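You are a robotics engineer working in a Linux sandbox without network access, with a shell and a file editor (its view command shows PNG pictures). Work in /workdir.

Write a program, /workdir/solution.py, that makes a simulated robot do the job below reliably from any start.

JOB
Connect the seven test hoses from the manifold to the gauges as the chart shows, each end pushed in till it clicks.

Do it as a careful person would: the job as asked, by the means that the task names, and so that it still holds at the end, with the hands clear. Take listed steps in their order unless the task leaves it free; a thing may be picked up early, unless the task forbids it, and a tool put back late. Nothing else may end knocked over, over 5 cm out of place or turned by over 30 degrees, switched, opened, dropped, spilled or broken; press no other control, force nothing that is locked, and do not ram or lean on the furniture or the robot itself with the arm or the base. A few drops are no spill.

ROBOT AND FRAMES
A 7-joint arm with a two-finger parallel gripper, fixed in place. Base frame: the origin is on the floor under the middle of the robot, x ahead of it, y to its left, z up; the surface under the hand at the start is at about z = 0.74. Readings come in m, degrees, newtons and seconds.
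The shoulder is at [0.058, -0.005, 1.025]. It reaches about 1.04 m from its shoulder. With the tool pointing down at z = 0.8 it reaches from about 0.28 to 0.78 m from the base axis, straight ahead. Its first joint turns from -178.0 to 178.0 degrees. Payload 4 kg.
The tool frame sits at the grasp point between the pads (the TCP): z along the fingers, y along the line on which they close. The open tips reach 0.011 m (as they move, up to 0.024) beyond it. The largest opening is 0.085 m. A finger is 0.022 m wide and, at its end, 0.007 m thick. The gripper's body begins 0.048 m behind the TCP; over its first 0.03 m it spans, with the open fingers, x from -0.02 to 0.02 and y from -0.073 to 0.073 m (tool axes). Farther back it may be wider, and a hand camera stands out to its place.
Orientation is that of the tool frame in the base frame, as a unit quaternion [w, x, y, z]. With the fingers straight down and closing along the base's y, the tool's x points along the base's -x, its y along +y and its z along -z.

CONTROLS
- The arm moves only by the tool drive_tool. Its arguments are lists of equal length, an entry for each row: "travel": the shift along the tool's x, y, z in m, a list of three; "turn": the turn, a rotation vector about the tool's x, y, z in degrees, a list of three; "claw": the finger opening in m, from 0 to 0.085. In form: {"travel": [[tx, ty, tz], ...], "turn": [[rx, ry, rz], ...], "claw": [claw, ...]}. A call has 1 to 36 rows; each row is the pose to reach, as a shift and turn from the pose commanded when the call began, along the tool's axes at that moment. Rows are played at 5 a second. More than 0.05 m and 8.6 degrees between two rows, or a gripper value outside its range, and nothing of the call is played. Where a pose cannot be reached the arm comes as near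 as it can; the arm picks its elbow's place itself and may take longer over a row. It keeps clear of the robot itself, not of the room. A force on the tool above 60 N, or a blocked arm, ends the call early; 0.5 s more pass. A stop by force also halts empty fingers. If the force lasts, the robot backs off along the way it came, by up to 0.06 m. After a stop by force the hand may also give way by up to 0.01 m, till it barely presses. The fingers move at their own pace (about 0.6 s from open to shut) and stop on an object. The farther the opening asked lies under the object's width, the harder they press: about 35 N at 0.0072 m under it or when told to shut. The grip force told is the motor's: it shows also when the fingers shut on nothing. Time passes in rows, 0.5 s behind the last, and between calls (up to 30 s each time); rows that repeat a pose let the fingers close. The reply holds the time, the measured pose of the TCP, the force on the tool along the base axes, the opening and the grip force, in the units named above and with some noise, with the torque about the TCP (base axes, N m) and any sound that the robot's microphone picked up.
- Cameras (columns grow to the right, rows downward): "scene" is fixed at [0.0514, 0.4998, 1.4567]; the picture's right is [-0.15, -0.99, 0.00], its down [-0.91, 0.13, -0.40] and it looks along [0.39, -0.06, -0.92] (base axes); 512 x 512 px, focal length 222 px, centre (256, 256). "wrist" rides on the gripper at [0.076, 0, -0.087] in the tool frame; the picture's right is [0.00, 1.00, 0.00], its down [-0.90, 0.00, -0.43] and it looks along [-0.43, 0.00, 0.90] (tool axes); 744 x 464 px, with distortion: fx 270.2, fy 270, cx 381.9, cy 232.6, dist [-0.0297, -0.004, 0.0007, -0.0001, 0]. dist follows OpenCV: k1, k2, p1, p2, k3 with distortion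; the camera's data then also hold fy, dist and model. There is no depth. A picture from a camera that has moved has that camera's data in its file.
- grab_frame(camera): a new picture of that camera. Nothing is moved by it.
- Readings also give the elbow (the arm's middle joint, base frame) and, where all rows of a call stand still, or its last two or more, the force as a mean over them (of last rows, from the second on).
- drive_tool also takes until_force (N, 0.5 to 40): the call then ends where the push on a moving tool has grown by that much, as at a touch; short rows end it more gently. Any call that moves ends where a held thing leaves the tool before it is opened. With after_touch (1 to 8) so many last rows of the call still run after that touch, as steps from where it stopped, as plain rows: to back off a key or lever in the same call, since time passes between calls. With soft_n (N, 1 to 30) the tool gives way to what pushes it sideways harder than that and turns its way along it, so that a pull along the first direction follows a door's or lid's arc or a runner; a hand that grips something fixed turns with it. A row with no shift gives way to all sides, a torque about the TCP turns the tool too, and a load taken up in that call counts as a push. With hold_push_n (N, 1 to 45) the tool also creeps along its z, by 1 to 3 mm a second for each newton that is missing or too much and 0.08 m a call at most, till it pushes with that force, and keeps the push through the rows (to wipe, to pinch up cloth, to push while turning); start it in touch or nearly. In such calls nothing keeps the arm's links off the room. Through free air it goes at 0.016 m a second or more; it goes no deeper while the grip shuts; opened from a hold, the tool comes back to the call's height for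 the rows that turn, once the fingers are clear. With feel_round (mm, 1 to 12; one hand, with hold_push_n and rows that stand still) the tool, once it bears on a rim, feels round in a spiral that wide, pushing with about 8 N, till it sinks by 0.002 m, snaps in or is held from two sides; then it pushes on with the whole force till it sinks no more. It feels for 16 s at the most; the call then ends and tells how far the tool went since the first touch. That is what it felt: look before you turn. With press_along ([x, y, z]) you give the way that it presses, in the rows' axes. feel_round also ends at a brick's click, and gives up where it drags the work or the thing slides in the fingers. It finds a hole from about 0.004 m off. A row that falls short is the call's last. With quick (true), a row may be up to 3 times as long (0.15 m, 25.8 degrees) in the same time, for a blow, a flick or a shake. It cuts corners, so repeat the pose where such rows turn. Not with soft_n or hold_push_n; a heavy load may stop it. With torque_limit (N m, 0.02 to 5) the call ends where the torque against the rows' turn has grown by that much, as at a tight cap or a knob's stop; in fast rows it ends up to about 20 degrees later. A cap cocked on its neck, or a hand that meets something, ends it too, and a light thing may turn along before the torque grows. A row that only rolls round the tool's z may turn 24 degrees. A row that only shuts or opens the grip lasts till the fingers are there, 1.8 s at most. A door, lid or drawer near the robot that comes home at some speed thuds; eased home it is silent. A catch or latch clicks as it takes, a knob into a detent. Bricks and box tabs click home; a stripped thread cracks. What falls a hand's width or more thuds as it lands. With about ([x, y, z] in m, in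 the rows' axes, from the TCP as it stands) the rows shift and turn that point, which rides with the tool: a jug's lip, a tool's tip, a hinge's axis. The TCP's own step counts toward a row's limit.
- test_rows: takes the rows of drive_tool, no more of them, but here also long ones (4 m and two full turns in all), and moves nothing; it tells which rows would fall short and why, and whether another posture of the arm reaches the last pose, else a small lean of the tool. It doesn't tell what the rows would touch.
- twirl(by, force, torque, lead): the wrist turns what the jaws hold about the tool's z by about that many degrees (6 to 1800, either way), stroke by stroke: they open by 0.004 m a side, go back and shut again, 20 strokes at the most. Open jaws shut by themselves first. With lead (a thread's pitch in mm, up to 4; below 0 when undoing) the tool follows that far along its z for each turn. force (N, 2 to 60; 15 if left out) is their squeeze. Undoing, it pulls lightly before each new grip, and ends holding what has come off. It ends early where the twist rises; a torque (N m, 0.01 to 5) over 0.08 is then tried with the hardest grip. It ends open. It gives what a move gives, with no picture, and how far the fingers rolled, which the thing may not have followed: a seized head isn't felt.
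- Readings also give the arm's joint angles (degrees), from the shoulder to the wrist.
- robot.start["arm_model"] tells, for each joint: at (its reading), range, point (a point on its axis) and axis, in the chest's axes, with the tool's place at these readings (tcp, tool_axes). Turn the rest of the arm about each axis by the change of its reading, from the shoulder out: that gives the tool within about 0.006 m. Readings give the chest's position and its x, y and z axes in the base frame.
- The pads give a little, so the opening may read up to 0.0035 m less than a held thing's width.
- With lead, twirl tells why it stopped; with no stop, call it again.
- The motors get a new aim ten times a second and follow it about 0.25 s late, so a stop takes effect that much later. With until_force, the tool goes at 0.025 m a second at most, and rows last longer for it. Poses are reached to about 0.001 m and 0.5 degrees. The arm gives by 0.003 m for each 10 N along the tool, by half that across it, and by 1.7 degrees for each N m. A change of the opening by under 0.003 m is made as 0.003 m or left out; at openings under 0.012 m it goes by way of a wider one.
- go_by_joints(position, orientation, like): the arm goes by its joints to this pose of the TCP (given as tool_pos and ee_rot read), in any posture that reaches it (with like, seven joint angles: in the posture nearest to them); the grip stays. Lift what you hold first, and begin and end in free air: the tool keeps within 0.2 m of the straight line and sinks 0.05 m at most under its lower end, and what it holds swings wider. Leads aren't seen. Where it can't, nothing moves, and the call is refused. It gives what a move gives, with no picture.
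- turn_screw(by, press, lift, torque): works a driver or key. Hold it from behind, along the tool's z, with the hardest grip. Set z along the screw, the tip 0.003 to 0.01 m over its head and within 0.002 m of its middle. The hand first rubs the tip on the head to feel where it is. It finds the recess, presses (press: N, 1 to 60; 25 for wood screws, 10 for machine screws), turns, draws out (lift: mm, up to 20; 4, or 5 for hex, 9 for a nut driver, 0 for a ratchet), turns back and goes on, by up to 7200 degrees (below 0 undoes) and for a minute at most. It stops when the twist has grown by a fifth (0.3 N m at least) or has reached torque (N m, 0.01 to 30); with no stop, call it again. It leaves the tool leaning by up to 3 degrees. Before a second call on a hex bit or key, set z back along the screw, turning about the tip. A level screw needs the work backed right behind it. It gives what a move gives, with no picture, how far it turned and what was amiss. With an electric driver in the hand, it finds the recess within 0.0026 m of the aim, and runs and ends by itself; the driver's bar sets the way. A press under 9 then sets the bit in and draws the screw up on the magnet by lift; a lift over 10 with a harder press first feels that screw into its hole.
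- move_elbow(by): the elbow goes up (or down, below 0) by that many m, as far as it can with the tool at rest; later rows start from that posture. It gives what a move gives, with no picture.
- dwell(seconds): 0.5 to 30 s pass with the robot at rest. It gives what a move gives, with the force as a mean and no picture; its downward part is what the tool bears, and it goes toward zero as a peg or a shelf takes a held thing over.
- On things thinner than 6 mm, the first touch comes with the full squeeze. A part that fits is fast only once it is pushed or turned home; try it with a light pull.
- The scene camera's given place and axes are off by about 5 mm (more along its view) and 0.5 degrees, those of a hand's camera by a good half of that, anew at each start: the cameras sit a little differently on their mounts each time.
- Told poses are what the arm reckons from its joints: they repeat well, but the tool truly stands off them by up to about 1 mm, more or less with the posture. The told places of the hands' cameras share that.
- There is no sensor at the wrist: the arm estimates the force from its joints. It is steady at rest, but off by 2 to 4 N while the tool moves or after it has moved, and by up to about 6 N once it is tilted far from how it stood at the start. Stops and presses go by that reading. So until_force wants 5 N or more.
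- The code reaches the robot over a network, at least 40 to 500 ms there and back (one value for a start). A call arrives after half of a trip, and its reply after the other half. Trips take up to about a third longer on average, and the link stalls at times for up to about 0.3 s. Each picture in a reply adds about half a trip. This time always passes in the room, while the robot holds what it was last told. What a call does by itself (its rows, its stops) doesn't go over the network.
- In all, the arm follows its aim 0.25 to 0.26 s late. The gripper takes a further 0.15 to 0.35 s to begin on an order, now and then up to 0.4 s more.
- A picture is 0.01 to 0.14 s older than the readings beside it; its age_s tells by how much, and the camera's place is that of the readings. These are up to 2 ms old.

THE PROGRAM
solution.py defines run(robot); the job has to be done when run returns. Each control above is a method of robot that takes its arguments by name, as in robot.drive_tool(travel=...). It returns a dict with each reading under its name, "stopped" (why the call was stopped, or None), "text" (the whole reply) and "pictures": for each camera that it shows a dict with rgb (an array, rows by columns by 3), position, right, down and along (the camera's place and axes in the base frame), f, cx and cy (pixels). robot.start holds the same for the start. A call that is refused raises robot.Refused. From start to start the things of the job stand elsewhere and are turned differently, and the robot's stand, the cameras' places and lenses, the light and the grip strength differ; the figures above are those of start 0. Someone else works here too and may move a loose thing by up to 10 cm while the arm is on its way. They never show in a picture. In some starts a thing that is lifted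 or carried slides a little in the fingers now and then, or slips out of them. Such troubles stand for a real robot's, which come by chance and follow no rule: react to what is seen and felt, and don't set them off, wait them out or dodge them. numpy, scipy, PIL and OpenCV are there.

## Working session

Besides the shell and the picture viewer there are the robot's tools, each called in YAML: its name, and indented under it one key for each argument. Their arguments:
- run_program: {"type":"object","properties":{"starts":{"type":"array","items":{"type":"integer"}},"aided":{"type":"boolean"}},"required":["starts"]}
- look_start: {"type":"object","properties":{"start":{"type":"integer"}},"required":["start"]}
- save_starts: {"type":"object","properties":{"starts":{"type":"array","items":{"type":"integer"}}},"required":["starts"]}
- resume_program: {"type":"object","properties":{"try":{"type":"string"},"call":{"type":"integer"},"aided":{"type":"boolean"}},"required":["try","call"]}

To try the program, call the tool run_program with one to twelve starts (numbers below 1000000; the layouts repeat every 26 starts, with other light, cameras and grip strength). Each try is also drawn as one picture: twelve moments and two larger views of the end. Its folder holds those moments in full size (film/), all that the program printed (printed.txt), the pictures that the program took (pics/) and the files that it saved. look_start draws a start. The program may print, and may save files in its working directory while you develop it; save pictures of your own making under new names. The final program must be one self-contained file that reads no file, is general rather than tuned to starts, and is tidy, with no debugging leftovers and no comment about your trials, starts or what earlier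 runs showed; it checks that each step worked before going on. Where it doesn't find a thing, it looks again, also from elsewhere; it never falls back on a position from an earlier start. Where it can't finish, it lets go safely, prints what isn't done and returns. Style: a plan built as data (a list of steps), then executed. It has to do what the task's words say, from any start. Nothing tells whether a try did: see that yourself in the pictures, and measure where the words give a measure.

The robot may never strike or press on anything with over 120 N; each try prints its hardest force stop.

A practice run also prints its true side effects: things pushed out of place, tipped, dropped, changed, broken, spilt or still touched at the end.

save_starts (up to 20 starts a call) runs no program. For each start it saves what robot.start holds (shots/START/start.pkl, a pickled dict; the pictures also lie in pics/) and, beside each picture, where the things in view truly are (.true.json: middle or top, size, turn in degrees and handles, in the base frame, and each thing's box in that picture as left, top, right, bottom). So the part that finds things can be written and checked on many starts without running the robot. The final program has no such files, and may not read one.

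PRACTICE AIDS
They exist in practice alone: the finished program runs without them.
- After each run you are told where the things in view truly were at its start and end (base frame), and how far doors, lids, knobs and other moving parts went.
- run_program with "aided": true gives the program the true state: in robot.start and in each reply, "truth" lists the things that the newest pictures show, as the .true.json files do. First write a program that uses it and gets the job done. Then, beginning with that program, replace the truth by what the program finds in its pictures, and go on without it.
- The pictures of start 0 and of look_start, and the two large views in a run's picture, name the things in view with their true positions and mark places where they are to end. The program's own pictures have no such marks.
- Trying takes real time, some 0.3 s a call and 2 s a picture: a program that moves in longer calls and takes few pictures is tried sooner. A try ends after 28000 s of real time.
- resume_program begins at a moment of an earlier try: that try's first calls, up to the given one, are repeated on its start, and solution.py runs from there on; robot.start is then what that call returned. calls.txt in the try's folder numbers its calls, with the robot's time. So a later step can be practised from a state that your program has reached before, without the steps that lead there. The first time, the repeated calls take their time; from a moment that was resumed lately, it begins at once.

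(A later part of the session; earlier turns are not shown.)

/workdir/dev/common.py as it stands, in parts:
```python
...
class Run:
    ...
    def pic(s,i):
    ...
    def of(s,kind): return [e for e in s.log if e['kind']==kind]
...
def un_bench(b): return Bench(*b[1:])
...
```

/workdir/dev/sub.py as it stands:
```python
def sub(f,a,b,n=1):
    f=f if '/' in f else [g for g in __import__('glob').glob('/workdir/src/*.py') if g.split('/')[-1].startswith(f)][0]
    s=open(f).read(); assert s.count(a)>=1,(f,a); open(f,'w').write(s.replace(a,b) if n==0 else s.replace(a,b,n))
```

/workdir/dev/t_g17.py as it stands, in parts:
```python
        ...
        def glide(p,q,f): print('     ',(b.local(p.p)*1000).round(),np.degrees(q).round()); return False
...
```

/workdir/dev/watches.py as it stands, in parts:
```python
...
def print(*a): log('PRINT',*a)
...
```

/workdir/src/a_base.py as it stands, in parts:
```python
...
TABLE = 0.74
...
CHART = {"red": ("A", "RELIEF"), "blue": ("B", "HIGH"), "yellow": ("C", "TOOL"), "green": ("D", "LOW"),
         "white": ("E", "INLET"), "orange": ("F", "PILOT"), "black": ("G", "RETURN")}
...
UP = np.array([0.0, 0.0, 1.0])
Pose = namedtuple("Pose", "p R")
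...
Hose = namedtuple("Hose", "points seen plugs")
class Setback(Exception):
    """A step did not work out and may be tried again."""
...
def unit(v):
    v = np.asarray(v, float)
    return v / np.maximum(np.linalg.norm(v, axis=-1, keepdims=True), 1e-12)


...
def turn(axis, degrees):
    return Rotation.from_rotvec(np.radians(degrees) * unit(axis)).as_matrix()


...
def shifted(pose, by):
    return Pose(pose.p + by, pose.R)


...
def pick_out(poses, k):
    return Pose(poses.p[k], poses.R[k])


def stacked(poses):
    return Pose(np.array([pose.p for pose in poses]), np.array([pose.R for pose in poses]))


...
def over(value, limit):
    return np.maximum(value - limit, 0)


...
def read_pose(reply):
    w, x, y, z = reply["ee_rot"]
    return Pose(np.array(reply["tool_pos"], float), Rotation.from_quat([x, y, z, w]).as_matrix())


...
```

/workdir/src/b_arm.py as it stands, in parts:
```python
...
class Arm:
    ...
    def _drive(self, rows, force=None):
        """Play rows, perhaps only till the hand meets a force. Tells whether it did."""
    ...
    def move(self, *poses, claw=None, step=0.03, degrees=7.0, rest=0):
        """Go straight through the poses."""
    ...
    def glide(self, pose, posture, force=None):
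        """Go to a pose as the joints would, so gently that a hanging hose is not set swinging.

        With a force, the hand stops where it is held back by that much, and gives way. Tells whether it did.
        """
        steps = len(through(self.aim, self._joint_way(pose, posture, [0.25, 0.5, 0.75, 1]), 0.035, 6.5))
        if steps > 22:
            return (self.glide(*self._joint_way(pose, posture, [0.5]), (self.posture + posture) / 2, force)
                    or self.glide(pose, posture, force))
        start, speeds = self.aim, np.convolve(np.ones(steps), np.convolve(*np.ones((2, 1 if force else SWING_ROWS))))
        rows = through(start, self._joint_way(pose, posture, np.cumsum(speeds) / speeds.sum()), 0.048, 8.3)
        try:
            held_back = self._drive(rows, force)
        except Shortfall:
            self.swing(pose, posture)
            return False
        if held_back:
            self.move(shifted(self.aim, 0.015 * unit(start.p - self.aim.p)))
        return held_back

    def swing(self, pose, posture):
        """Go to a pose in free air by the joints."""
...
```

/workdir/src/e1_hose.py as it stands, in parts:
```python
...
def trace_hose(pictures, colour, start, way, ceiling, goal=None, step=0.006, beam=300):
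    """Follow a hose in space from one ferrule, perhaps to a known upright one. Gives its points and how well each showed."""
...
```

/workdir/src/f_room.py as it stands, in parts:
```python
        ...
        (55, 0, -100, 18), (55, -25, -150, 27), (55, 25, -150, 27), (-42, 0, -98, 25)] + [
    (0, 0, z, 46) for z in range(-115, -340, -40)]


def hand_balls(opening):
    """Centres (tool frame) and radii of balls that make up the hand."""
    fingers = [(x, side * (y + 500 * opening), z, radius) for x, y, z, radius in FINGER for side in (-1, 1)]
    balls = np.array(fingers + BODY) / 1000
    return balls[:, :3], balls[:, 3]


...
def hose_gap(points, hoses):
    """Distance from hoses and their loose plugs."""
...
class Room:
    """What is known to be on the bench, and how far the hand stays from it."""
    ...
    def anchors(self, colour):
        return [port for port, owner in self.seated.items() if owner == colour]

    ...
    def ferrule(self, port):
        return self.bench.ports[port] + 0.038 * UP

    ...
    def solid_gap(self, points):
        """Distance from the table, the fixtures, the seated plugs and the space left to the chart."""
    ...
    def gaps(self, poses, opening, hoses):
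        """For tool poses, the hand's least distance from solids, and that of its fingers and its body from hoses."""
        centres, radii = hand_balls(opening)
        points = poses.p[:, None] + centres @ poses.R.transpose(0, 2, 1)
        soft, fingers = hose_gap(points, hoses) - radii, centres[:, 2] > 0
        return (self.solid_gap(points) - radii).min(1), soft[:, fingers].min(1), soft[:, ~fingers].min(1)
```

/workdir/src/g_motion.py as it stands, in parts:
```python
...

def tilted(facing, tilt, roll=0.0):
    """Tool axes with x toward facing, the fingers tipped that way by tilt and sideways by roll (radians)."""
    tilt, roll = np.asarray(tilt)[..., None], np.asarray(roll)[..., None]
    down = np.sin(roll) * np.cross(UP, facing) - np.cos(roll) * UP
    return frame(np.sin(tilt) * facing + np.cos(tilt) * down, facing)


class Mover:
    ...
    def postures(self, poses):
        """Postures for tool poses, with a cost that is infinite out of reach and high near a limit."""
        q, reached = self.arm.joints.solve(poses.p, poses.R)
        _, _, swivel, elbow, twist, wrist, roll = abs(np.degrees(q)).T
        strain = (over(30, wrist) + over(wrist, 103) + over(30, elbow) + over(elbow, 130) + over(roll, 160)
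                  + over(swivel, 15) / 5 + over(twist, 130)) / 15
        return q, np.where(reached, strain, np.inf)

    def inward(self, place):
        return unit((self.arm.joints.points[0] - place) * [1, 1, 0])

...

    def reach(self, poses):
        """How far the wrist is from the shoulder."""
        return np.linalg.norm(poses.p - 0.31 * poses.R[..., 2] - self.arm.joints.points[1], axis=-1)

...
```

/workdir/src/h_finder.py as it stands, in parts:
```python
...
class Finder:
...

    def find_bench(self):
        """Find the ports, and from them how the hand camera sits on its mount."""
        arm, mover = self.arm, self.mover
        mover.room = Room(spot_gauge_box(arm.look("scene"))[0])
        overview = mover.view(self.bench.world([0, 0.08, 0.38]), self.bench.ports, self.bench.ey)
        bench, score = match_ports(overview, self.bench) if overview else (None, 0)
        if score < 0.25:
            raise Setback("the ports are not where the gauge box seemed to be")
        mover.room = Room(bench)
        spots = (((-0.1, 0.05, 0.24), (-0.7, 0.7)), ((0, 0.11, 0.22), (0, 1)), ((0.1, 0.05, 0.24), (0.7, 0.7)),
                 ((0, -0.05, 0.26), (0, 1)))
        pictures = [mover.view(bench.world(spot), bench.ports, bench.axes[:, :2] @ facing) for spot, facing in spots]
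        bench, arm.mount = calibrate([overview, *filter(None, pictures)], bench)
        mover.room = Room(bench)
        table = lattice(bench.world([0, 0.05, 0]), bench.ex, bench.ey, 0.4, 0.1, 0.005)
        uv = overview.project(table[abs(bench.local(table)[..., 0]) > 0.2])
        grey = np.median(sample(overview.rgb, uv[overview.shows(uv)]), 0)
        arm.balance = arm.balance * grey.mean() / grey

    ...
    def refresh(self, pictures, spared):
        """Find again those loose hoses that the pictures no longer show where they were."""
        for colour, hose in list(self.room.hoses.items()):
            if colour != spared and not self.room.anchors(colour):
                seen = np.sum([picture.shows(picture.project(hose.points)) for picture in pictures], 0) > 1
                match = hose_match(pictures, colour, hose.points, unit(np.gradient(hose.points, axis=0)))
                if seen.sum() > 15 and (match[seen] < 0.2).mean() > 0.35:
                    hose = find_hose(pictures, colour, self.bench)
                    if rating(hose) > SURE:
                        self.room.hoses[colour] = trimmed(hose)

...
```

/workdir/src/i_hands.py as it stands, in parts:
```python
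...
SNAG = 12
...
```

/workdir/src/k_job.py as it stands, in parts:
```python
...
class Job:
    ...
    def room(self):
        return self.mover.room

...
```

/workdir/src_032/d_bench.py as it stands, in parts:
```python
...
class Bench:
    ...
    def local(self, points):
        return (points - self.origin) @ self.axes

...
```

```bash
cd /workdir && cat dev/hooks.py dev/watches.py dev/full.py mk.sh dev/sub.py
```

```text
# ---- development hooks (not part of the final program)
import pickle as _pk, time as _tm, traceback as _tb
np.set_printoptions(suppress=True,linewidth=170,precision=4)
LOG=[]; _TXT=open('log.txt','w'); CALLS=[0]; JOB=[None]; STEP=[0]
def log(*a):
    _TXT.write(' '.join(str(x) for x in a)+'\n'); _TXT.flush()
def plain(x):
    if isinstance(x,Picture): return ('pic',getattr(x,'index',None))
    if isinstance(x,Bench): return ('bench',x.origin[0],x.origin[1],x.yaw)
    if isinstance(x,(tuple,list)): return [plain(y) for y in x]
    if isinstance(x,dict): return {k:plain(v) for k,v in x.items()}
    if isinstance(x,np.ndarray): return x.copy()
    return x if x is None or isinstance(x,(int,float,str,set,np.generic)) else str(type(x))
def rec(kind,**k):
    LOG.append(dict(kind=kind,call=CALLS[0],**plain(k)))
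def dump(): _pk.dump(LOG,open('log.pkl','wb'))
class Counted:
    def __init__(s,r): s._r=r; s.start=r.start; s.Refused=r.Refused; s.truth=None; s.time=0
    def __getattr__(s,n):
        f=getattr(s._r,n)
        def g(**k):
            CALLS[0]+=1
            try: r=f(**k)
            except s._r.Refused as e:
                log('!'+str(CALLS[0]),n,'REFUSED',str(e)[:300],LL(np.array(k.get('position',[0,0,0]))),np.round(k.get('like',[]))); raise
            if r.get('truth'): s.truth=r['truth']
            if 'joint angles' in r:
                s.time=r['time']
                extra=[l for l in r['text'].splitlines() if l.startswith('heard') or 'reach' in l or 'short' in l]
                like=('like',[int(a) for a in k['like']]) if 'like' in k and np.abs(np.array(k['like'])-r['joint angles']).max()>12 else ''
                odd=(r['stopped'] and 'until_force' not in k) or extra
                log(('!' if odd else '')+str(CALLS[0]),n[:5],r['time'],len(k.get('travel',[])),'q',[int(a) for a in r['joint angles']],LL(np.array(r['tool_pos'])),'F',r.get('mean force',r['wrist_force']),'o',r['opening'],r['grip_force'],r['stopped'] or '',extra or '',like)
                LOG.append(dict(kind='move',call=CALLS[0],n=n,time=r['time'],q=r['joint angles'],pose=tuple(read_pose(r)),F=r.get('mean force',r['wrist_force']),o=r['opening'],truth=[(t['name'],t['centre'],t.get('tilt')) for t in r.get('truth') or [] if 'hose' in t['name']]))
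            return r
        return g
def LB(p): return '(%.0f %.0f %.0f)'%tuple(np.array(p)*1000)
def LL(p):
    j=JOB[0]
    return '(%.1f %.1f %.1f)'%tuple(j.mover.room.bench.local(p)*1000) if j and j.mover.room else str(p)
def PL(pl):
    b=JOB[0].mover.room.bench; w=pl.way@b.axes
    return '%s az%.0f el%.0f s%.2f'%(LL(pl.centre),np.degrees(np.arctan2(w[1],w[0])),np.degrees(np.arcsin(w[2])),pl.score)
def HH(h): return '%s pitch %.1f yaw %.1f %.2f'%((h.centre*1000).round(1),np.degrees(np.arctan2(h.way[0],h.way[2])),np.degrees(h.way[1]),h.score)
def TT(colour,near=None,r=0.08):
    j=JOB[0]; near=j.arm.pose.p if near is None else near
    T=[t for t in (j.arm.robot.truth or []) if t['name']==f'{colour} hose plug']
    return ' '.join('T%s tilt %s'%(LL(np.array(t['centre'])),t.get('tilt')) for t in T if np.linalg.norm(t['centre']-near)<r)
_look=Arm.look
def _look2(self,camera='wrist'):
    p=_look(self,camera); p.index=CALLS[0]
    rec('pic',index=p.index,camera=camera,tool=p.tool,opening=self.opening,mount=self.mount.copy(),balance=self.balance.copy(),truth=getattr(self.robot,'truth',None),pose=self.pose)
    log(CALLS[0],'PIC',camera)
    return p
Arm.look=_look2
def state(j):
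    a=j.arm; room=j.mover.room
    return dict(step=STEP[0],mount=a.mount,balance=a.balance,eyes=np.array(a.eyes),eye=a.eye,aim=a.aim,claw=a.claw,clicks=a.clicks,
      reply={k:v for k,v in a.reply.items() if k not in('pictures','truth')},bench=room and room.bench,hoses=room and room.hoses,seated=room and room.seated,colour=j.hand.colour,held=j.hand.held,along=j.hand.along,curl=j.hand.curl,far_end=j.hand.far_end,bends=room and room.bends,squints=list(j.hand.squints),pops=a.pops,
      extra={k:v for k,v in vars(j).items() if isinstance(v,(int,float,list,dict,set,str))})
def un_hose(h): return Hose(h[0],h[1],[Plug(*p) for p in h[2]])
def restore(j,s):
    a=j.arm; a.mount,a.balance,a.eyes,a.eye,a.aim,a.claw,a.clicks=s['mount'],s['balance'],list(s['eyes']),Pose(*s['eye']),Pose(*s['aim']),s['claw'],s['clicks']
    a.reply=s['reply']; room=j.mover.room=Room(Bench(*s['bench'][1:]))
    room.hoses={c:un_hose(h) for c,h in s['hoses'].items()}; room.seated=dict(s['seated'])
    j.hand.along=s.get('along'); j.hand.curl=s.get('curl',0); j.hand.far_end=s['far_end'] if 'far_end' in s else s.get('far_part') and s['far_part'][0][0]; room.bends=dict(s.get('bends') or {p:np.zeros(3) for p in room.seated}); j.hand.squints=list(s.get('squints',[0.0])); a.pops=s.get('pops',0); j.hand.colour=s['colour']; j.hand.held=s['held'] and Plug(*s['held']); vars(j).update(s['extra'])
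def watch(name,owner=None,say=None,keep=False,before=None):
    f=getattr(owner,name) if owner else globals()[name]
    def g(*a,**k):
        b=a[1:] if owner else a
        if keep: rec('state',at=name,args=b,state=state(JOB[0]))
        if before: log('>',CALLS[0],name,before(*a,**k))
        t=_tm.process_time()
        try: r=f(*a,**k)
        except Setback as e:
            log('<',CALLS[0],name,'SETBACK',e); raise
        t=_tm.process_time()-t
        rec(name,args=b,kw=k,result=r,cpu=t)
        if say: log('<',CALLS[0],name,'%.1fs'%t,say(r,*a,**k))
        return r
    setattr(owner,name,g) if owner else globals().__setitem__(name,g)
def GG(c): return 'none' if c.handle is None else 'cost %.1f %s tilt %.0f roll %.0f depth %.1f claw %.0f flip %d'%(c.cost,PL(c.handle),np.degrees(c.grasp.tilt),np.degrees(c.grasp.roll),c.grasp.depth*1000,c.grasp.claw*1000,c.grasp.flip)
def HO(h): return 'none' if not h else 'r%.2f '%(rating(h) if h.seen is not None else 0)+' | '.join(PL(p) for p in h.plugs)
def AZ(v):
    w=v@JOB[0].mover.room.bench.axes; return '%.0f'%np.degrees(np.arctan2(w[1],w[0]))
watch('find_hose'); watch('calibrate',say=lambda r,*a:str(r[1]*1000)); watch('follow_hose'); watch('free_ends',Finder,lambda r,s,P,c,p:' || '.join('%.2f sn%.2f %s'%(end_rating(h),h.seen.mean(),' '.join(PL(q) for q in h.plugs)) for h in r))
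watch('fit_held',say=lambda r,*a:HH(r)+' from '+HH(a[1])+' '+TH(a[0].tool)+' M'+LL(in_base(r,a[0].tool).centre))
def TH(P=None):
    j=JOB[0]; P=P or j.arm.pose
    T=[t for t in (j.arm.robot.truth or []) if t['name']==f'{j.hand.colour} hose plug' and np.linalg.norm(t['centre']-P.p)<0.05]
    return ' '.join('T%s tilt %s tool%s'%(LL(np.array(t['centre'])),t.get('tilt'),(P.R.T@(t['centre']-P.p)*1000).round(1)) for t in T)
watch('survey',Finder,lambda r,*a:''.join('\n     %s %s'%(c,HO(h)) for c,h in r.items()))
watch('locate',Finder,lambda r,s,c:'%s %d pics %s %s'%(c,len(r),HO(s.room.hoses[c]),TT(c,r=9)),keep=True)
watch('plug_grasp',Handler,lambda r,*a:GG(r),keep=True); watch('hose_grasp',Handler,lambda r,*a:GG(r)+' along %s'%r.along)
watch('pick',Handler,lambda r,s,*a:'o %.4f curl %.1f '%(s.arm.opening,s.curl)+HH(s.held)+' '+TH(),keep=True)
watch('resting_place',Handler,lambda r,s,*a:PL(r))
watch('holds_well',Plugger,lambda r,s,*a:str(r),keep=True); watch('find_pulled_plugs',Finder,lambda r,s:str(s.room.seated))
watch('lay_down',Handler,keep=True); watch('comb',Handler,keep=True); watch('combing_line',Handler,lambda r,s:LL(r[0].p)+LL(r[0].p+r[1]))
watch('first_port',Plugger,lambda r,s,*a:PORTS[r[0]]+' lean '+AZ(r[1])+' land '+LB(r[2]),keep=True); watch('lean_toward',Plugger,lambda r,s,p,*a:PORTS[p]+' lean '+AZ(r),keep=True)
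watch('press_again',Plugger,lambda r,s,p,*a:PORTS[p]+' '+TT(s.room.seated[p],s.bench.ports[p],0.03),keep=True,before=lambda s,p,*a:PORTS[p]+' '+TT(s.room.seated[p],s.bench.ports[p],0.03))
watch('plug_rises',say=lambda r,P,pl:'%d pics '%len(P)+' '.join('%.1f/%.2f'%(a*1000,b) for a,b in zip(*r))); watch('doubtful_plugs',Finder,lambda r,s:str([PORTS[p] for p in s.room.seated])+str([PORTS[p] for p in r]),keep=True)
watch('glide',Arm)
watch('port_shift',Plugger,lambda r,s,p,k,l:'%.1f %.1f n%d'%(r@l*1000,r@np.cross(UP,l)*1000,len(s.squints)))
watch('enter',Plugger,lambda r,s,p,l:'depth %.1f '%(s.depth(p)*1000)+HH(s.held)+' '+TH(),keep=True); watch('sweep',Plugger,lambda *a:'')
watch('push',Plugger,lambda r,s,p,*a,**k:'%s depth %.1f '%(r,s.depth(p)*1000)+TT(s.colour))
watch('carry',Handler,before=lambda s,stops,*a:' '.join(LB(t.place)+'h'*t.hanging for t in stops)); watch('connections',Job,lambda r,s:str({c:s.room.hindering(c) for c in CHART if s.room.hindering(c)})+' '+' '.join(t.title.split()[-2] for t in r[:-2:4]))
watch('seat',Plugger,keep=True); watch('leave',Plugger,keep=True); watch('recover',Job,lambda *a:'',keep=True)
_perform=Job.perform
def _perform2(self,step):
    rec('state',at='step',args=[step.title],state=state(self)); dump()
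    log('=====',CALLS[0],'t=%.0f'%self.arm.robot.time,step.title)
    ok=_perform(self,step); STEP[0]+=1
    if not ok: log('===== FAILED',step.title)
    return ok
Job.perform=_perform2
_init=Job.__init__
def _init2(self,robot):
    _init(self,robot); JOB[0]=self
Job.__init__=_init2
def print(*a): log('PRINT',*a)
def revive(robot,name,call,at=None):
    import glob,builtins
    d=f'/workdir/runs/{name}'
    L=_pk.load(open(d+'/log.pkl','rb')); s=[e for e in L if e['kind']=='state' and e['call']==call and at in(None,e['at'])][0]
    st,sight=[e for e in L if e['kind']=='origin'][0]['data']
    c=Counted(robot); c.start=st
    j=Job.__new__(Job); mv=Arm.move; lk=Arm.look
    Arm.move=lambda *a,**k:None
    def fake_look(self,*a):
        p=Picture(st['pictures']['wrist']); p.tool=read_pose(st); p.hide_fingers(READY); return p
    Arm.look=fake_look; j.__init__(c); Arm.move=mv; Arm.look=lk
    restore(j,s['state']); CALLS[0]=call; STEP[0]=s['state']['step']; c.time=s['state']['reply']['time']
    LOG.append(dict(kind='origin',call=call,data=(st,None)))
    return j,s
def guarded(f):
    import builtins
    try: f()
    except Exception:
        log(_tb.format_exc()); builtins.print('EXC',_tb.format_exc().splitlines()[-1])
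    finally:
        j=JOB[0]
        if j and j.mover.room: rec('state',at='end',args=[],state=state(j)); builtins.print('seated',len(j.mover.room.seated),'t',j.arm.robot.time,'calls',CALLS[0])
        dump()
def origin(robot):
    st={k:v for k,v in robot.start.items() if k!='truth'}; st['pictures']={'wrist':st['pictures']['wrist']}
    LOG.append(dict(kind='origin',call=0,data=(st,None)))
class Enough(Exception): pass
_p3=Job.perform
def _perform3(self,step):
    if STEP[0]>=globals().get('LIMIT',99) or self.arm.robot.time>globals().get('TMAX',9999): raise Enough()
    ok=_p3(self,step)
    if not ok and globals().get('STOP',0): raise Enough()
    return ok
Job.perform=_perform3
_run=run
def run(robot):
    origin(robot)
    def go():
        try: _run(Counted(robot))
        except Enough: pass
    guarded(go)
#!/bin/bash
cd /workdir; if [ -z "$1" ]; then cat src/*.py > solution.py; else (cat src/*.py dev/hooks.py dev/watches.py; echo "$2"; cat dev/$1.py) > solution.py; fi; python3 -m py_compile solution.py
def sub(f,a,b,n=1):
    f=f if '/' in f else [g for g in __import__('glob').glob('/workdir/src/*.py') if g.split('/')[-1].startswith(f)][0]
    s=open(f).read(); assert s.count(a)>=1,(f,a); open(f,'w').write(s.replace(a,b) if n==0 else s.replace(a,b,n))
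```

```bash
cd /workdir && cp -r src src_034 && for r in 032 034; do for f in runs/${r}_start*/log.txt; do grep -E "^< [0-9]+ (push|seat|enter|press_again)" $f | awk -v f=$(basename $(dirname $f)) '{ if($3=="enter"){printf "%s\n%s@%s ",s,f,$2; s=""} else if($3=="push"){s=s" "$5":"$7} else if($3=="press_again"){s=s" PA"} else {s=s" "$4} } END{print s}'; done; done | grep -E "False.*False.*(False|True)" | head -30; cat dev/t_ar2.py; cat dev/fake.py
```

```text
032_start17@54  False:7.5 False:11.2 True:15.7
032_start22@865  False:6.5 False:11.8 False:12.7 SETBACK
032_start5@682  False:6.5 False:10.6 True:12.1
034_start16@640  False:7.3 False:12.8 True:14.8
034_start16@883  False:5.4 True:13.2 False:10.3 PA False:13.4 PA
034_start16@1270  False:7.3 False:9.7 False:8.8 SETBACK
034_start19@481  False:6.3 False:10.3 False:9.6 SETBACK
034_start19@599  False:5.9 False:9.7 False:10.2 SETBACK
034_start25@334  False:7.6 False:12.1 False:10.5 SETBACK
exec(open('/workdir/dev/common.py').read())
ims=[]
for a in sys.argv[1:]:
    n,c=a.split(':'); R=Run('034_start'+n); e=[e for e in R.of('locate') if e['call']>=int(c)][0]; P=[R.pic(p) for p in e['result']]
    s=[x for x in R.of('state') if x['at']=='plug_grasp' and x['call']==e['call']][0]['state']; b=un_bench(s['bench']); room=Room(b); room.seated=s['seated']
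    plug=Plug(*s['hoses'][e['args'][0]][2][0]); I=[u8(p) for p in P[-2:]]
    for col in CHART:
        an=room.anchors(col)
        if len(an)==2 and np.linalg.norm(b.ports[an].mean(0)-plug.centre)<0.2:
            t=time.time(); pts,seen=trace_hose(P,col,room.ferrule(an[0]),UP,0.22,room.ferrule(an[1]))
            d=np.linalg.norm(pts-plug.centre,axis=1); k=d.argmin()
            print(a,col,'seen %.2f near %.0f seen there %.2f'%(seen.mean(),d[k]*1000,seen[max(k-3,0):k+4].mean()),(b.local(pts[k])*1000).round(),'%.1fs'%(time.time()-t))
            for im,p in zip(I,P[-2:]):
                for q,w in zip(p.project(pts),seen): cv2.circle(im,tuple(q.round().astype(int)),1,(0,255,255) if w>0.3 else (255,0,255),-1)
    for im,p in zip(I,P[-2:]):
        u,v=p.project(plug.centre).round().astype(int); im=np.pad(im,((200,200),(200,200),(0,0)))[v+200-130:v+200+130,u+200-190:u+200+190].copy(); cv2.putText(im,a,(3,15),0,0.5,(255,0,255),2); ims.append(im)
save('m',grid(ims,4))
# offline planner test with a kinematic stand-in for the robot; usage: fake.py RUN
import os,sys; os.makedirs('/tmp/fake'+sys.argv[1],exist_ok=True); os.chdir('/tmp/fake'+sys.argv[1])
exec(open('/workdir/dev/common.py').read())
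for _f in ('hooks','watches'): exec(compile(open(f'/workdir/dev/{_f}.py').read(),_f,'exec'))
import builtins
name=sys.argv[1]; start=int(name.split('start')[1])
st=pickle.load(open(f'/workdir/shots/{start%26}/start.pkl','rb'))
class Fake:
    class Refused(Exception): pass
    def __init__(s):
        s.start=st; s.k=Kinematics(st); s.pose=read_pose(st); s.q=np.radians(st['joint angles']); s.o=0.085; s.t=0; s.heard=''; s.F=0
        pic=Picture(st['pictures']['wrist']); s.eye=Pose(s.pose.R.T@(pic.told.p-s.pose.p),s.pose.R.T@pic.told.R)
    def rep(s,short=False):
        x,y,z,w=Rotation.from_matrix(s.pose.R).as_quat(); h=s.heard; s.heard=''
        return {'time':round(s.t,1),'tool_pos':s.pose.p.tolist(),'ee_rot':[w,x,y,z],'joint angles':np.degrees(s.q).tolist(),'wrist_force':[0,0,0],'opening':s.o,'grip_force':5,'stopped':None,'text':h+('\nout of reach' if short else '')}
    def drive_tool(s,travel,turn,claw,**k):
        s.t+=0.2*len(travel)+0.9
        s.pose=Pose(s.pose.p+s.pose.R@travel[-1],s.pose.R@Rotation.from_rotvec(turn[-1],degrees=True).as_matrix())
        assert len(travel)<=36; T=np.vstack([[0,0,0],travel]); W=Rotation.from_rotvec(np.vstack([[0,0,0],turn]),degrees=True); assert np.linalg.norm(np.diff(T,axis=0),axis=1).max()<0.05 and np.degrees((W[:-1].inv()*W[1:]).magnitude()).max()<8.6
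        if 'until_force' in k: s.t+=max(0,np.linalg.norm(np.diff(T,axis=0),axis=1).sum()/0.025-0.2*len(travel))
        q,ok=s.k.solve(s.pose.p[None],s.pose.R[None],0); s.q=q[0]
        if claw[-1]>0: s.o=claw[-1]
        elif s.o>0.0177 or s.o>0.016: s.o=0.0093 if abs(s.o-0.022)<1e-6 else 0.003 if s.thin else 0.0176
        return s.rep(not ok[0])
    def go_by_joints(s,position,orientation,like):
        w,x,y,z=orientation; s.pose=Pose(np.array(position),Rotation.from_quat([x,y,z,w]).as_matrix())
        s.t+=abs(np.radians(like)-s.q).max()/np.radians(20)+1; s.q=np.radians(like); return s.rep()
    def dwell(s,seconds): s.t+=seconds; return s.rep()
    def grab_frame(s,camera):
        d=dict(st['pictures']['wrist']); R=s.pose.R@s.eye.R; s.t+=0.5
        d.update(position=s.pose.p+s.pose.R@s.eye.p,right=R[:,0],down=R[:,1],along=R[:,2]); return {'text':'','pictures':{'wrist':d}}
fake=Fake(); job=Job(Counted(fake)); R=Run(name)
job.mover.room=Room(un_bench(R.of('survey')[0]['bench'])) if 'bench' in R.of('survey')[0] else None
if job.room is None:
    s=[e for e in R.of('state') if e['state']['hoses']][0]['state']; job.mover.room=Room(un_bench(s['bench'])); job.room.hoses={c:un_hose(h) for c,h in s['hoses'].items()}
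else:
    job.room.hoses={c:un_hose(v[0][0]) for c,v in pickle.load(open('/workdir/v/survey.pkl','rb'))[name].items()}
def find_hose(pictures,colour,bench,*a):
    h=job.room.hoses[colour]
    if not h.plugs:
        w=unit((h.points[-1]-h.points[0])*[1,1,0]); c=h.points[-1]*[1,1,0]+0.7475*UP; pts=np.linspace(c-0.025*w,c-0.25*w,57)
        h=Hose(pts,np.ones(len(pts)),[Plug(c,w,0.8),Plug(pts[-1]-0.025*w,-w,0.8)])
    return Hose(h.points,np.ones(len(h.points)),h.plugs)
def follow_hose(pictures,colour,plug,ceiling):
    h=job.room.hoses[colour]; w=unit((h.points[-1]-h.points[0])*[1,1,0])
    return Hose(h.points,np.ones(len(h.points)),[plug]+(h.plugs or [Plug(h.points[-1]*[1,1,0]+0.748*UP+0.025*w,w,0.8)]))
find_plugs=lambda *a:[]
fit_plug=lambda pictures,colour,guess,*a:guess
fit_held=lambda pictures,guess,pivot:guess._replace(score=0.7)
spot_port=lambda *a:None
plug_rises=lambda P,pl:(np.array([0.003*(k%5==0) for k in range(len(pl))]),np.ones(len(pl))*(log('PICS',len(P)) or 1))
Finder.refresh=lambda *a:None
_pick=Handler.pick
def pick(self,c,ch,P): fake.thin=ch.along is not None; return _pick(self,c,ch,P)
Handler.pick=pick
_push=Plugger.push
def push(self,port,lean,force,*a,**k):
    if force>15: self.arm.move(holding(self.held,self.bench.ports[port]-0.012*UP,-UP,lean)); return True
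    return _push(self,port,lean,force,*a)
Plugger.push=push
def go():
    for step in job.connections(): job.perform(step)
guarded(go)
assert b'__main__' not in open('log.pkl','rb').read()
```

```bash
cd /workdir && cat > /tmp/ed1.py <<'EOF'
exec(open('/workdir/dev/sub.py').read())
# ---- arm
sub('b','''        With a force, the hand stops where it is held back by that much, and gives way. Tells whether it did.
''','''        With a force, the hand turns back where it is held back by about that much. Tells whether it did.
''')
sub('b','''        try:
            held_back = self._drive(rows, force)
        except Shortfall:
            self.swing(pose, posture)
            return False
        if held_back:
            self.move(shifted(self.aim, 0.015 * unit(start.p - self.aim.p)))
        return held_back
''','''        try:
            held_back = self._drive(rows, force) or bool(force and np.linalg.norm(self.force) > 0.75 * force)
        except Shortfall:
            self.swing(pose, posture)
            return False
        if held_back:
            reached = np.argmin([np.linalg.norm(row.p - self.aim.p) + 0.1 * np.linalg.norm(row.R - self.aim.R) for row in rows])
            self.move(*rows[:reached][::-1], start, step=0.048, degrees=8.3)
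        return held_back
''')
# ---- room
sub('f','''    (0, 0, z, 46) for z in range(-115, -340, -40)]
''','''    (0, 0, z, 46) for z in range(-115, -340, -40)]
JAW = np.array([(0, 0, 0.003), (0, 0, -0.015), (0, 0, -0.033)])
''')
sub('f','''        """For tool poses, the hand's least distance from solids, and that of its fingers and its body from hoses."""
        centres, radii = hand_balls(opening)
        points = poses.p[:, None] + centres @ poses.R.transpose(0, 2, 1)
        soft, fingers = hose_gap(points, hoses) - radii, centres[:, 2] > 0
        return (self.solid_gap(points) - radii).min(1), soft[:, fingers].min(1), soft[:, ~fingers].min(1)
''','''        """For tool poses, the hand's least distance from solids, and that of its fingers and its body from hoses.

        The jaw between the fingers counts with them, since a hose can be trapped there.
        """
        centres, radii = hand_balls(opening)
        points, jaw = (poses.p[:, None] + local @ poses.R.transpose(0, 2, 1) for local in (centres, JAW))
        soft, tips = hose_gap(points, hoses) - radii, centres[:, 2] > 0
        fingers = np.minimum(soft[:, tips].min(1), hose_gap(jaw, hoses).min(1) - 0.007)
        return (self.solid_gap(points) - radii).min(1), fingers, soft[:, ~tips].min(1)
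''')
# ---- motion
sub('g','''def tilted(facing''','''SNAG = 11  # a pull (N) that tells of a hose being caught, well short of drawing a plug out


def tilted(facing''')
sub('g','''    def reach(self, poses):''','''    def open_pose(self, shift, spread, chance, count=80):
        """A pose about a shift away, with its posture, to which the way is clear of solids."""
        arm, random, size = self.arm, self.random, np.linspace(0, 1, count)[:, None]
        stray = spread * size * (random.normal(0, 1, (count, 3)) + self.inward(arm.aim.p) * (not chance))
        veer = 0.35 * size * random.normal(0, 1, (count, 3))
        way = [Pose(arm.aim.p + share * (shift + stray), Rotation.from_rotvec(share * veer).as_matrix() @ arm.aim.R)
               for share in np.linspace(0, 1, 7)]
        solid = np.array([self.room.gaps(poses, arm.opening, [])[0] for poses in way])
        q, strain = self.postures(way[-1])
        cost = (strain + size[:, 0] + chance * random.random(count) + 50 * over(self.reach(way[-1]), 0.71)
                + 2000 * over(min(solid[0, 0], 0.004), solid.min(0)) + 0.3 * abs(q - arm.posture).max(1))
        if not np.isfinite(cost.min()):
            raise Setback("there is no way for the hand to get clear")
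        return pick_out(way[-1], cost.argmin()), q[cost.argmin()]

    def rise(self, height):
        """Take the empty hand up to a height over the table. Where a hose has caught on it, it feels for another way."""
        arm = self.arm
        for _ in range(8):
            lift = TABLE + height - arm.aim.p[2]
            if lift < 0.01 or not arm.glide(*self.open_pose(lift * UP, 0.2 * lift, 0), SNAG):
                return
            arm.glide(*self.open_pose(-0.04 * unit(arm.aim.R[:, 2] * [1, 1, 0]), 0.05, 20), SNAG)
        raise Setback("the hand is caught in a hose")

    def step_aside(self, degrees):
        """Take the hand to where it started, and from there round the robot by an angle."""
        start, about = read_pose(self.arm.robot.start), turn(UP, degrees)
        pose = Pose(about @ start.p, about @ start.R)
        self.arm.swing(pose, self.postures(stacked([pose]))[0][0])

    def reach(self, poses):''')
# ---- finder
sub('h','''    def find_bench(self):
        """Find the ports, and from them how the hand camera sits on its mount."""
        arm, mover = self.arm, self.mover
''','''    def find_bench(self):
        """Find the ports, and from them how the hand camera sits on its mount."""
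        arm, mover = self.arm, self.mover
        if self.room:
            mover.step_aside(mover.random.uniform(-70, 20))
''')
sub('h','''        """Find again those loose hoses that the pictures no longer show where they were."""
        for colour, hose in list(self.room.hoses.items()):
            if colour != spared and not self.room.anchors(colour):
''','''        """Trace the arches that the pictures show, and find again the loose hoses that are no longer where they were."""
        for colour, hose in list(self.room.hoses.items()):
            ends = [self.room.ferrule(port) for port in self.room.anchors(colour)]
            if len(ends) == 2:
                points, seen = trace_hose(pictures, colour, ends[0], UP, 0.22, ends[1])
                if seen.mean() > 0.45:
                    self.room.hoses[colour] = Hose(points, seen, [])
            elif colour != spared and not ends:
''')
EOF
python3 /tmp/ed1.py && cat > dev/t_ar3.py <<'EOF'
exec(open('/workdir/dev/common.py').read())
# consistency of traced arches between successive locate calls
for n in sys.argv[1:]:
    R=Run('034_start'+n); last={}
    for e in R.of('locate'):
        st=[x for x in R.of('state') if x['at']=='plug_grasp' and x['call']==e['call']]
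        if not st: continue
        s=st[0]['state']; b=un_bench(s['bench']); room=Room(b); room.seated=s['seated']
        if len(room.seated)<2 or len(room.seated)>9: continue
        P=[R.pic(p) for p in e['result']]; out=[]
        for col in CHART:
            an=room.anchors(col)
            if len(an)==2:
                pts,seen=trace_hose(P,col,room.ferrule(an[0]),UP,0.22,room.ferrule(an[1]))
                d=''
                if seen.mean()>0.3:
                    if col in last: d='d%.0f'%(1000*spatial.cKDTree(last[col]).query(pts)[0].max())
                    if seen.mean()>0.45: last[col]=pts
                out.append('%s %.2f%s%s'%(col[:3],seen.mean(),LBB(b.local(pts[28])) if seen.mean()>0.3 else '',d))
        print(n,e['call'],len(P),' '.join(out))
EOF
sed -i '2i LBB=lambda p:"(%.0f %.0f %.0f)"%tuple(p*1000)' dev/t_ar3.py; export OMP_NUM_THREADS=1 OPENBLAS_NUM_THREADS=1; python3 dev/t_ar3.py 3 17 2>&1 | cut -c1-190
```

```text
3 174 2 whi 0.08
3 224 2 whi 0.36(44 4 161)
3 278 2 whi 0.08 bla 0.08
3 299 2 whi 0.47(172 48 152) bla 0.52(62 74 116)
3 316 3 whi 0.48(1 70 102)d99 bla 0.65(187 90 156)d76
3 364 2 whi 0.25 bla 0.47(15 50 153)d122
3 382 2 whi 0.39(98 48 213)d72 bla 0.26
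3 399 2 whi 0.47(34 133 72)d97 bla 0.46(161 94 59)d81
3 419 2 whi 0.23 bla 0.38(12 38 116)d113
3 438 2 whi 0.31(40 16 29)d73 bla 0.39(16 4 115)d116
3 455 2 whi 0.29 bla 0.51(13 39 172)d118
3 475 2 whi 0.31(187 19 36)d108 bla 0.43(1 14 119)d75
3 538 2 yel 0.08 whi 0.08 bla 0.08
3 558 2 yel 0.36(-70 51 101) whi 0.28 bla 0.08
3 602 2 yel 0.42(24 17 192) whi 0.47(39 34 175)d79 bla 0.55(83 10 186)d91
3 670 2 yel 0.08 whi 0.08 ora 0.08 bla 0.08
3 713 2 yel 0.53(-73 57 118) whi 0.08 ora 0.11 bla 0.08
17 211 2 whi 0.08
17 256 2 whi 0.50(127 84 79)
17 315 2 whi 0.44(152 89 148)d60 bla 0.58(222 104 92)
17 373 6 whi 0.53(130 71 49)d74 bla 0.60(188 115 21)d75
17 435 2 whi 0.08 bla 0.08
17 477 2 whi 0.43(124 66 31)d31 bla 0.28
17 535 2 yel 0.20 whi 0.08 bla 0.08
17 557 2 yel 0.46(96 26 147) whi 0.36(45 21 56)d69 bla 0.60(221 101 87)d106
17 609 2 yel 0.68(78 25 104)d54 whi 0.52(113 80 58)d45 bla 0.65(223 101 91)d11
17 642 2 yel 0.63(76 24 104)d40 whi 0.53(120 77 66)d25
17 655 2 yel 0.55(75 22 103)d41 whi 0.38(118 75 49)d64
17 667 2 yel 0.08 whi 0.55(116 76 36)d67
17 700 2 yel 0.54(71 45 173)d51 whi 0.53(113 82 21)d30
17 722 6 yel 0.72(77 24 107)d57 whi 0.38(122 53 59)d44
17 733 2 yel 0.61(78 25 97)d12 whi 0.39(163 20 172)d113
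17 745 2 yel 0.53(77 25 101)d7 whi 0.33(156 12 174)d113
17 756 2 yel 0.08 whi 0.08
17 768 2 yel 0.50(96 25 142)d38 whi 0.45(87 67 8)d40
17 818 2 yel 0.39(-21 104 35)d77 whi 0.25
17 837 2 yel 0.31(55 17 194)d69 whi 0.24
17 892 2 red 0.21 yel 0.20 whi 0.08
17 915 2 red 0.08 yel 0.47(98 36 143)d35 whi 0.43(150 56 194)d123
17 968 4 red 0.67(4 9 103) yel 0.59(89 40 94)d42 whi 0.36(26 42 101)d60
17 1027 2 red 0.08 yel 0.08 gre 0.08 whi 0.08
17 1051 2 red 0.08 yel 0.08 gre 0.08 whi 0.40(167 11 170)d116
```

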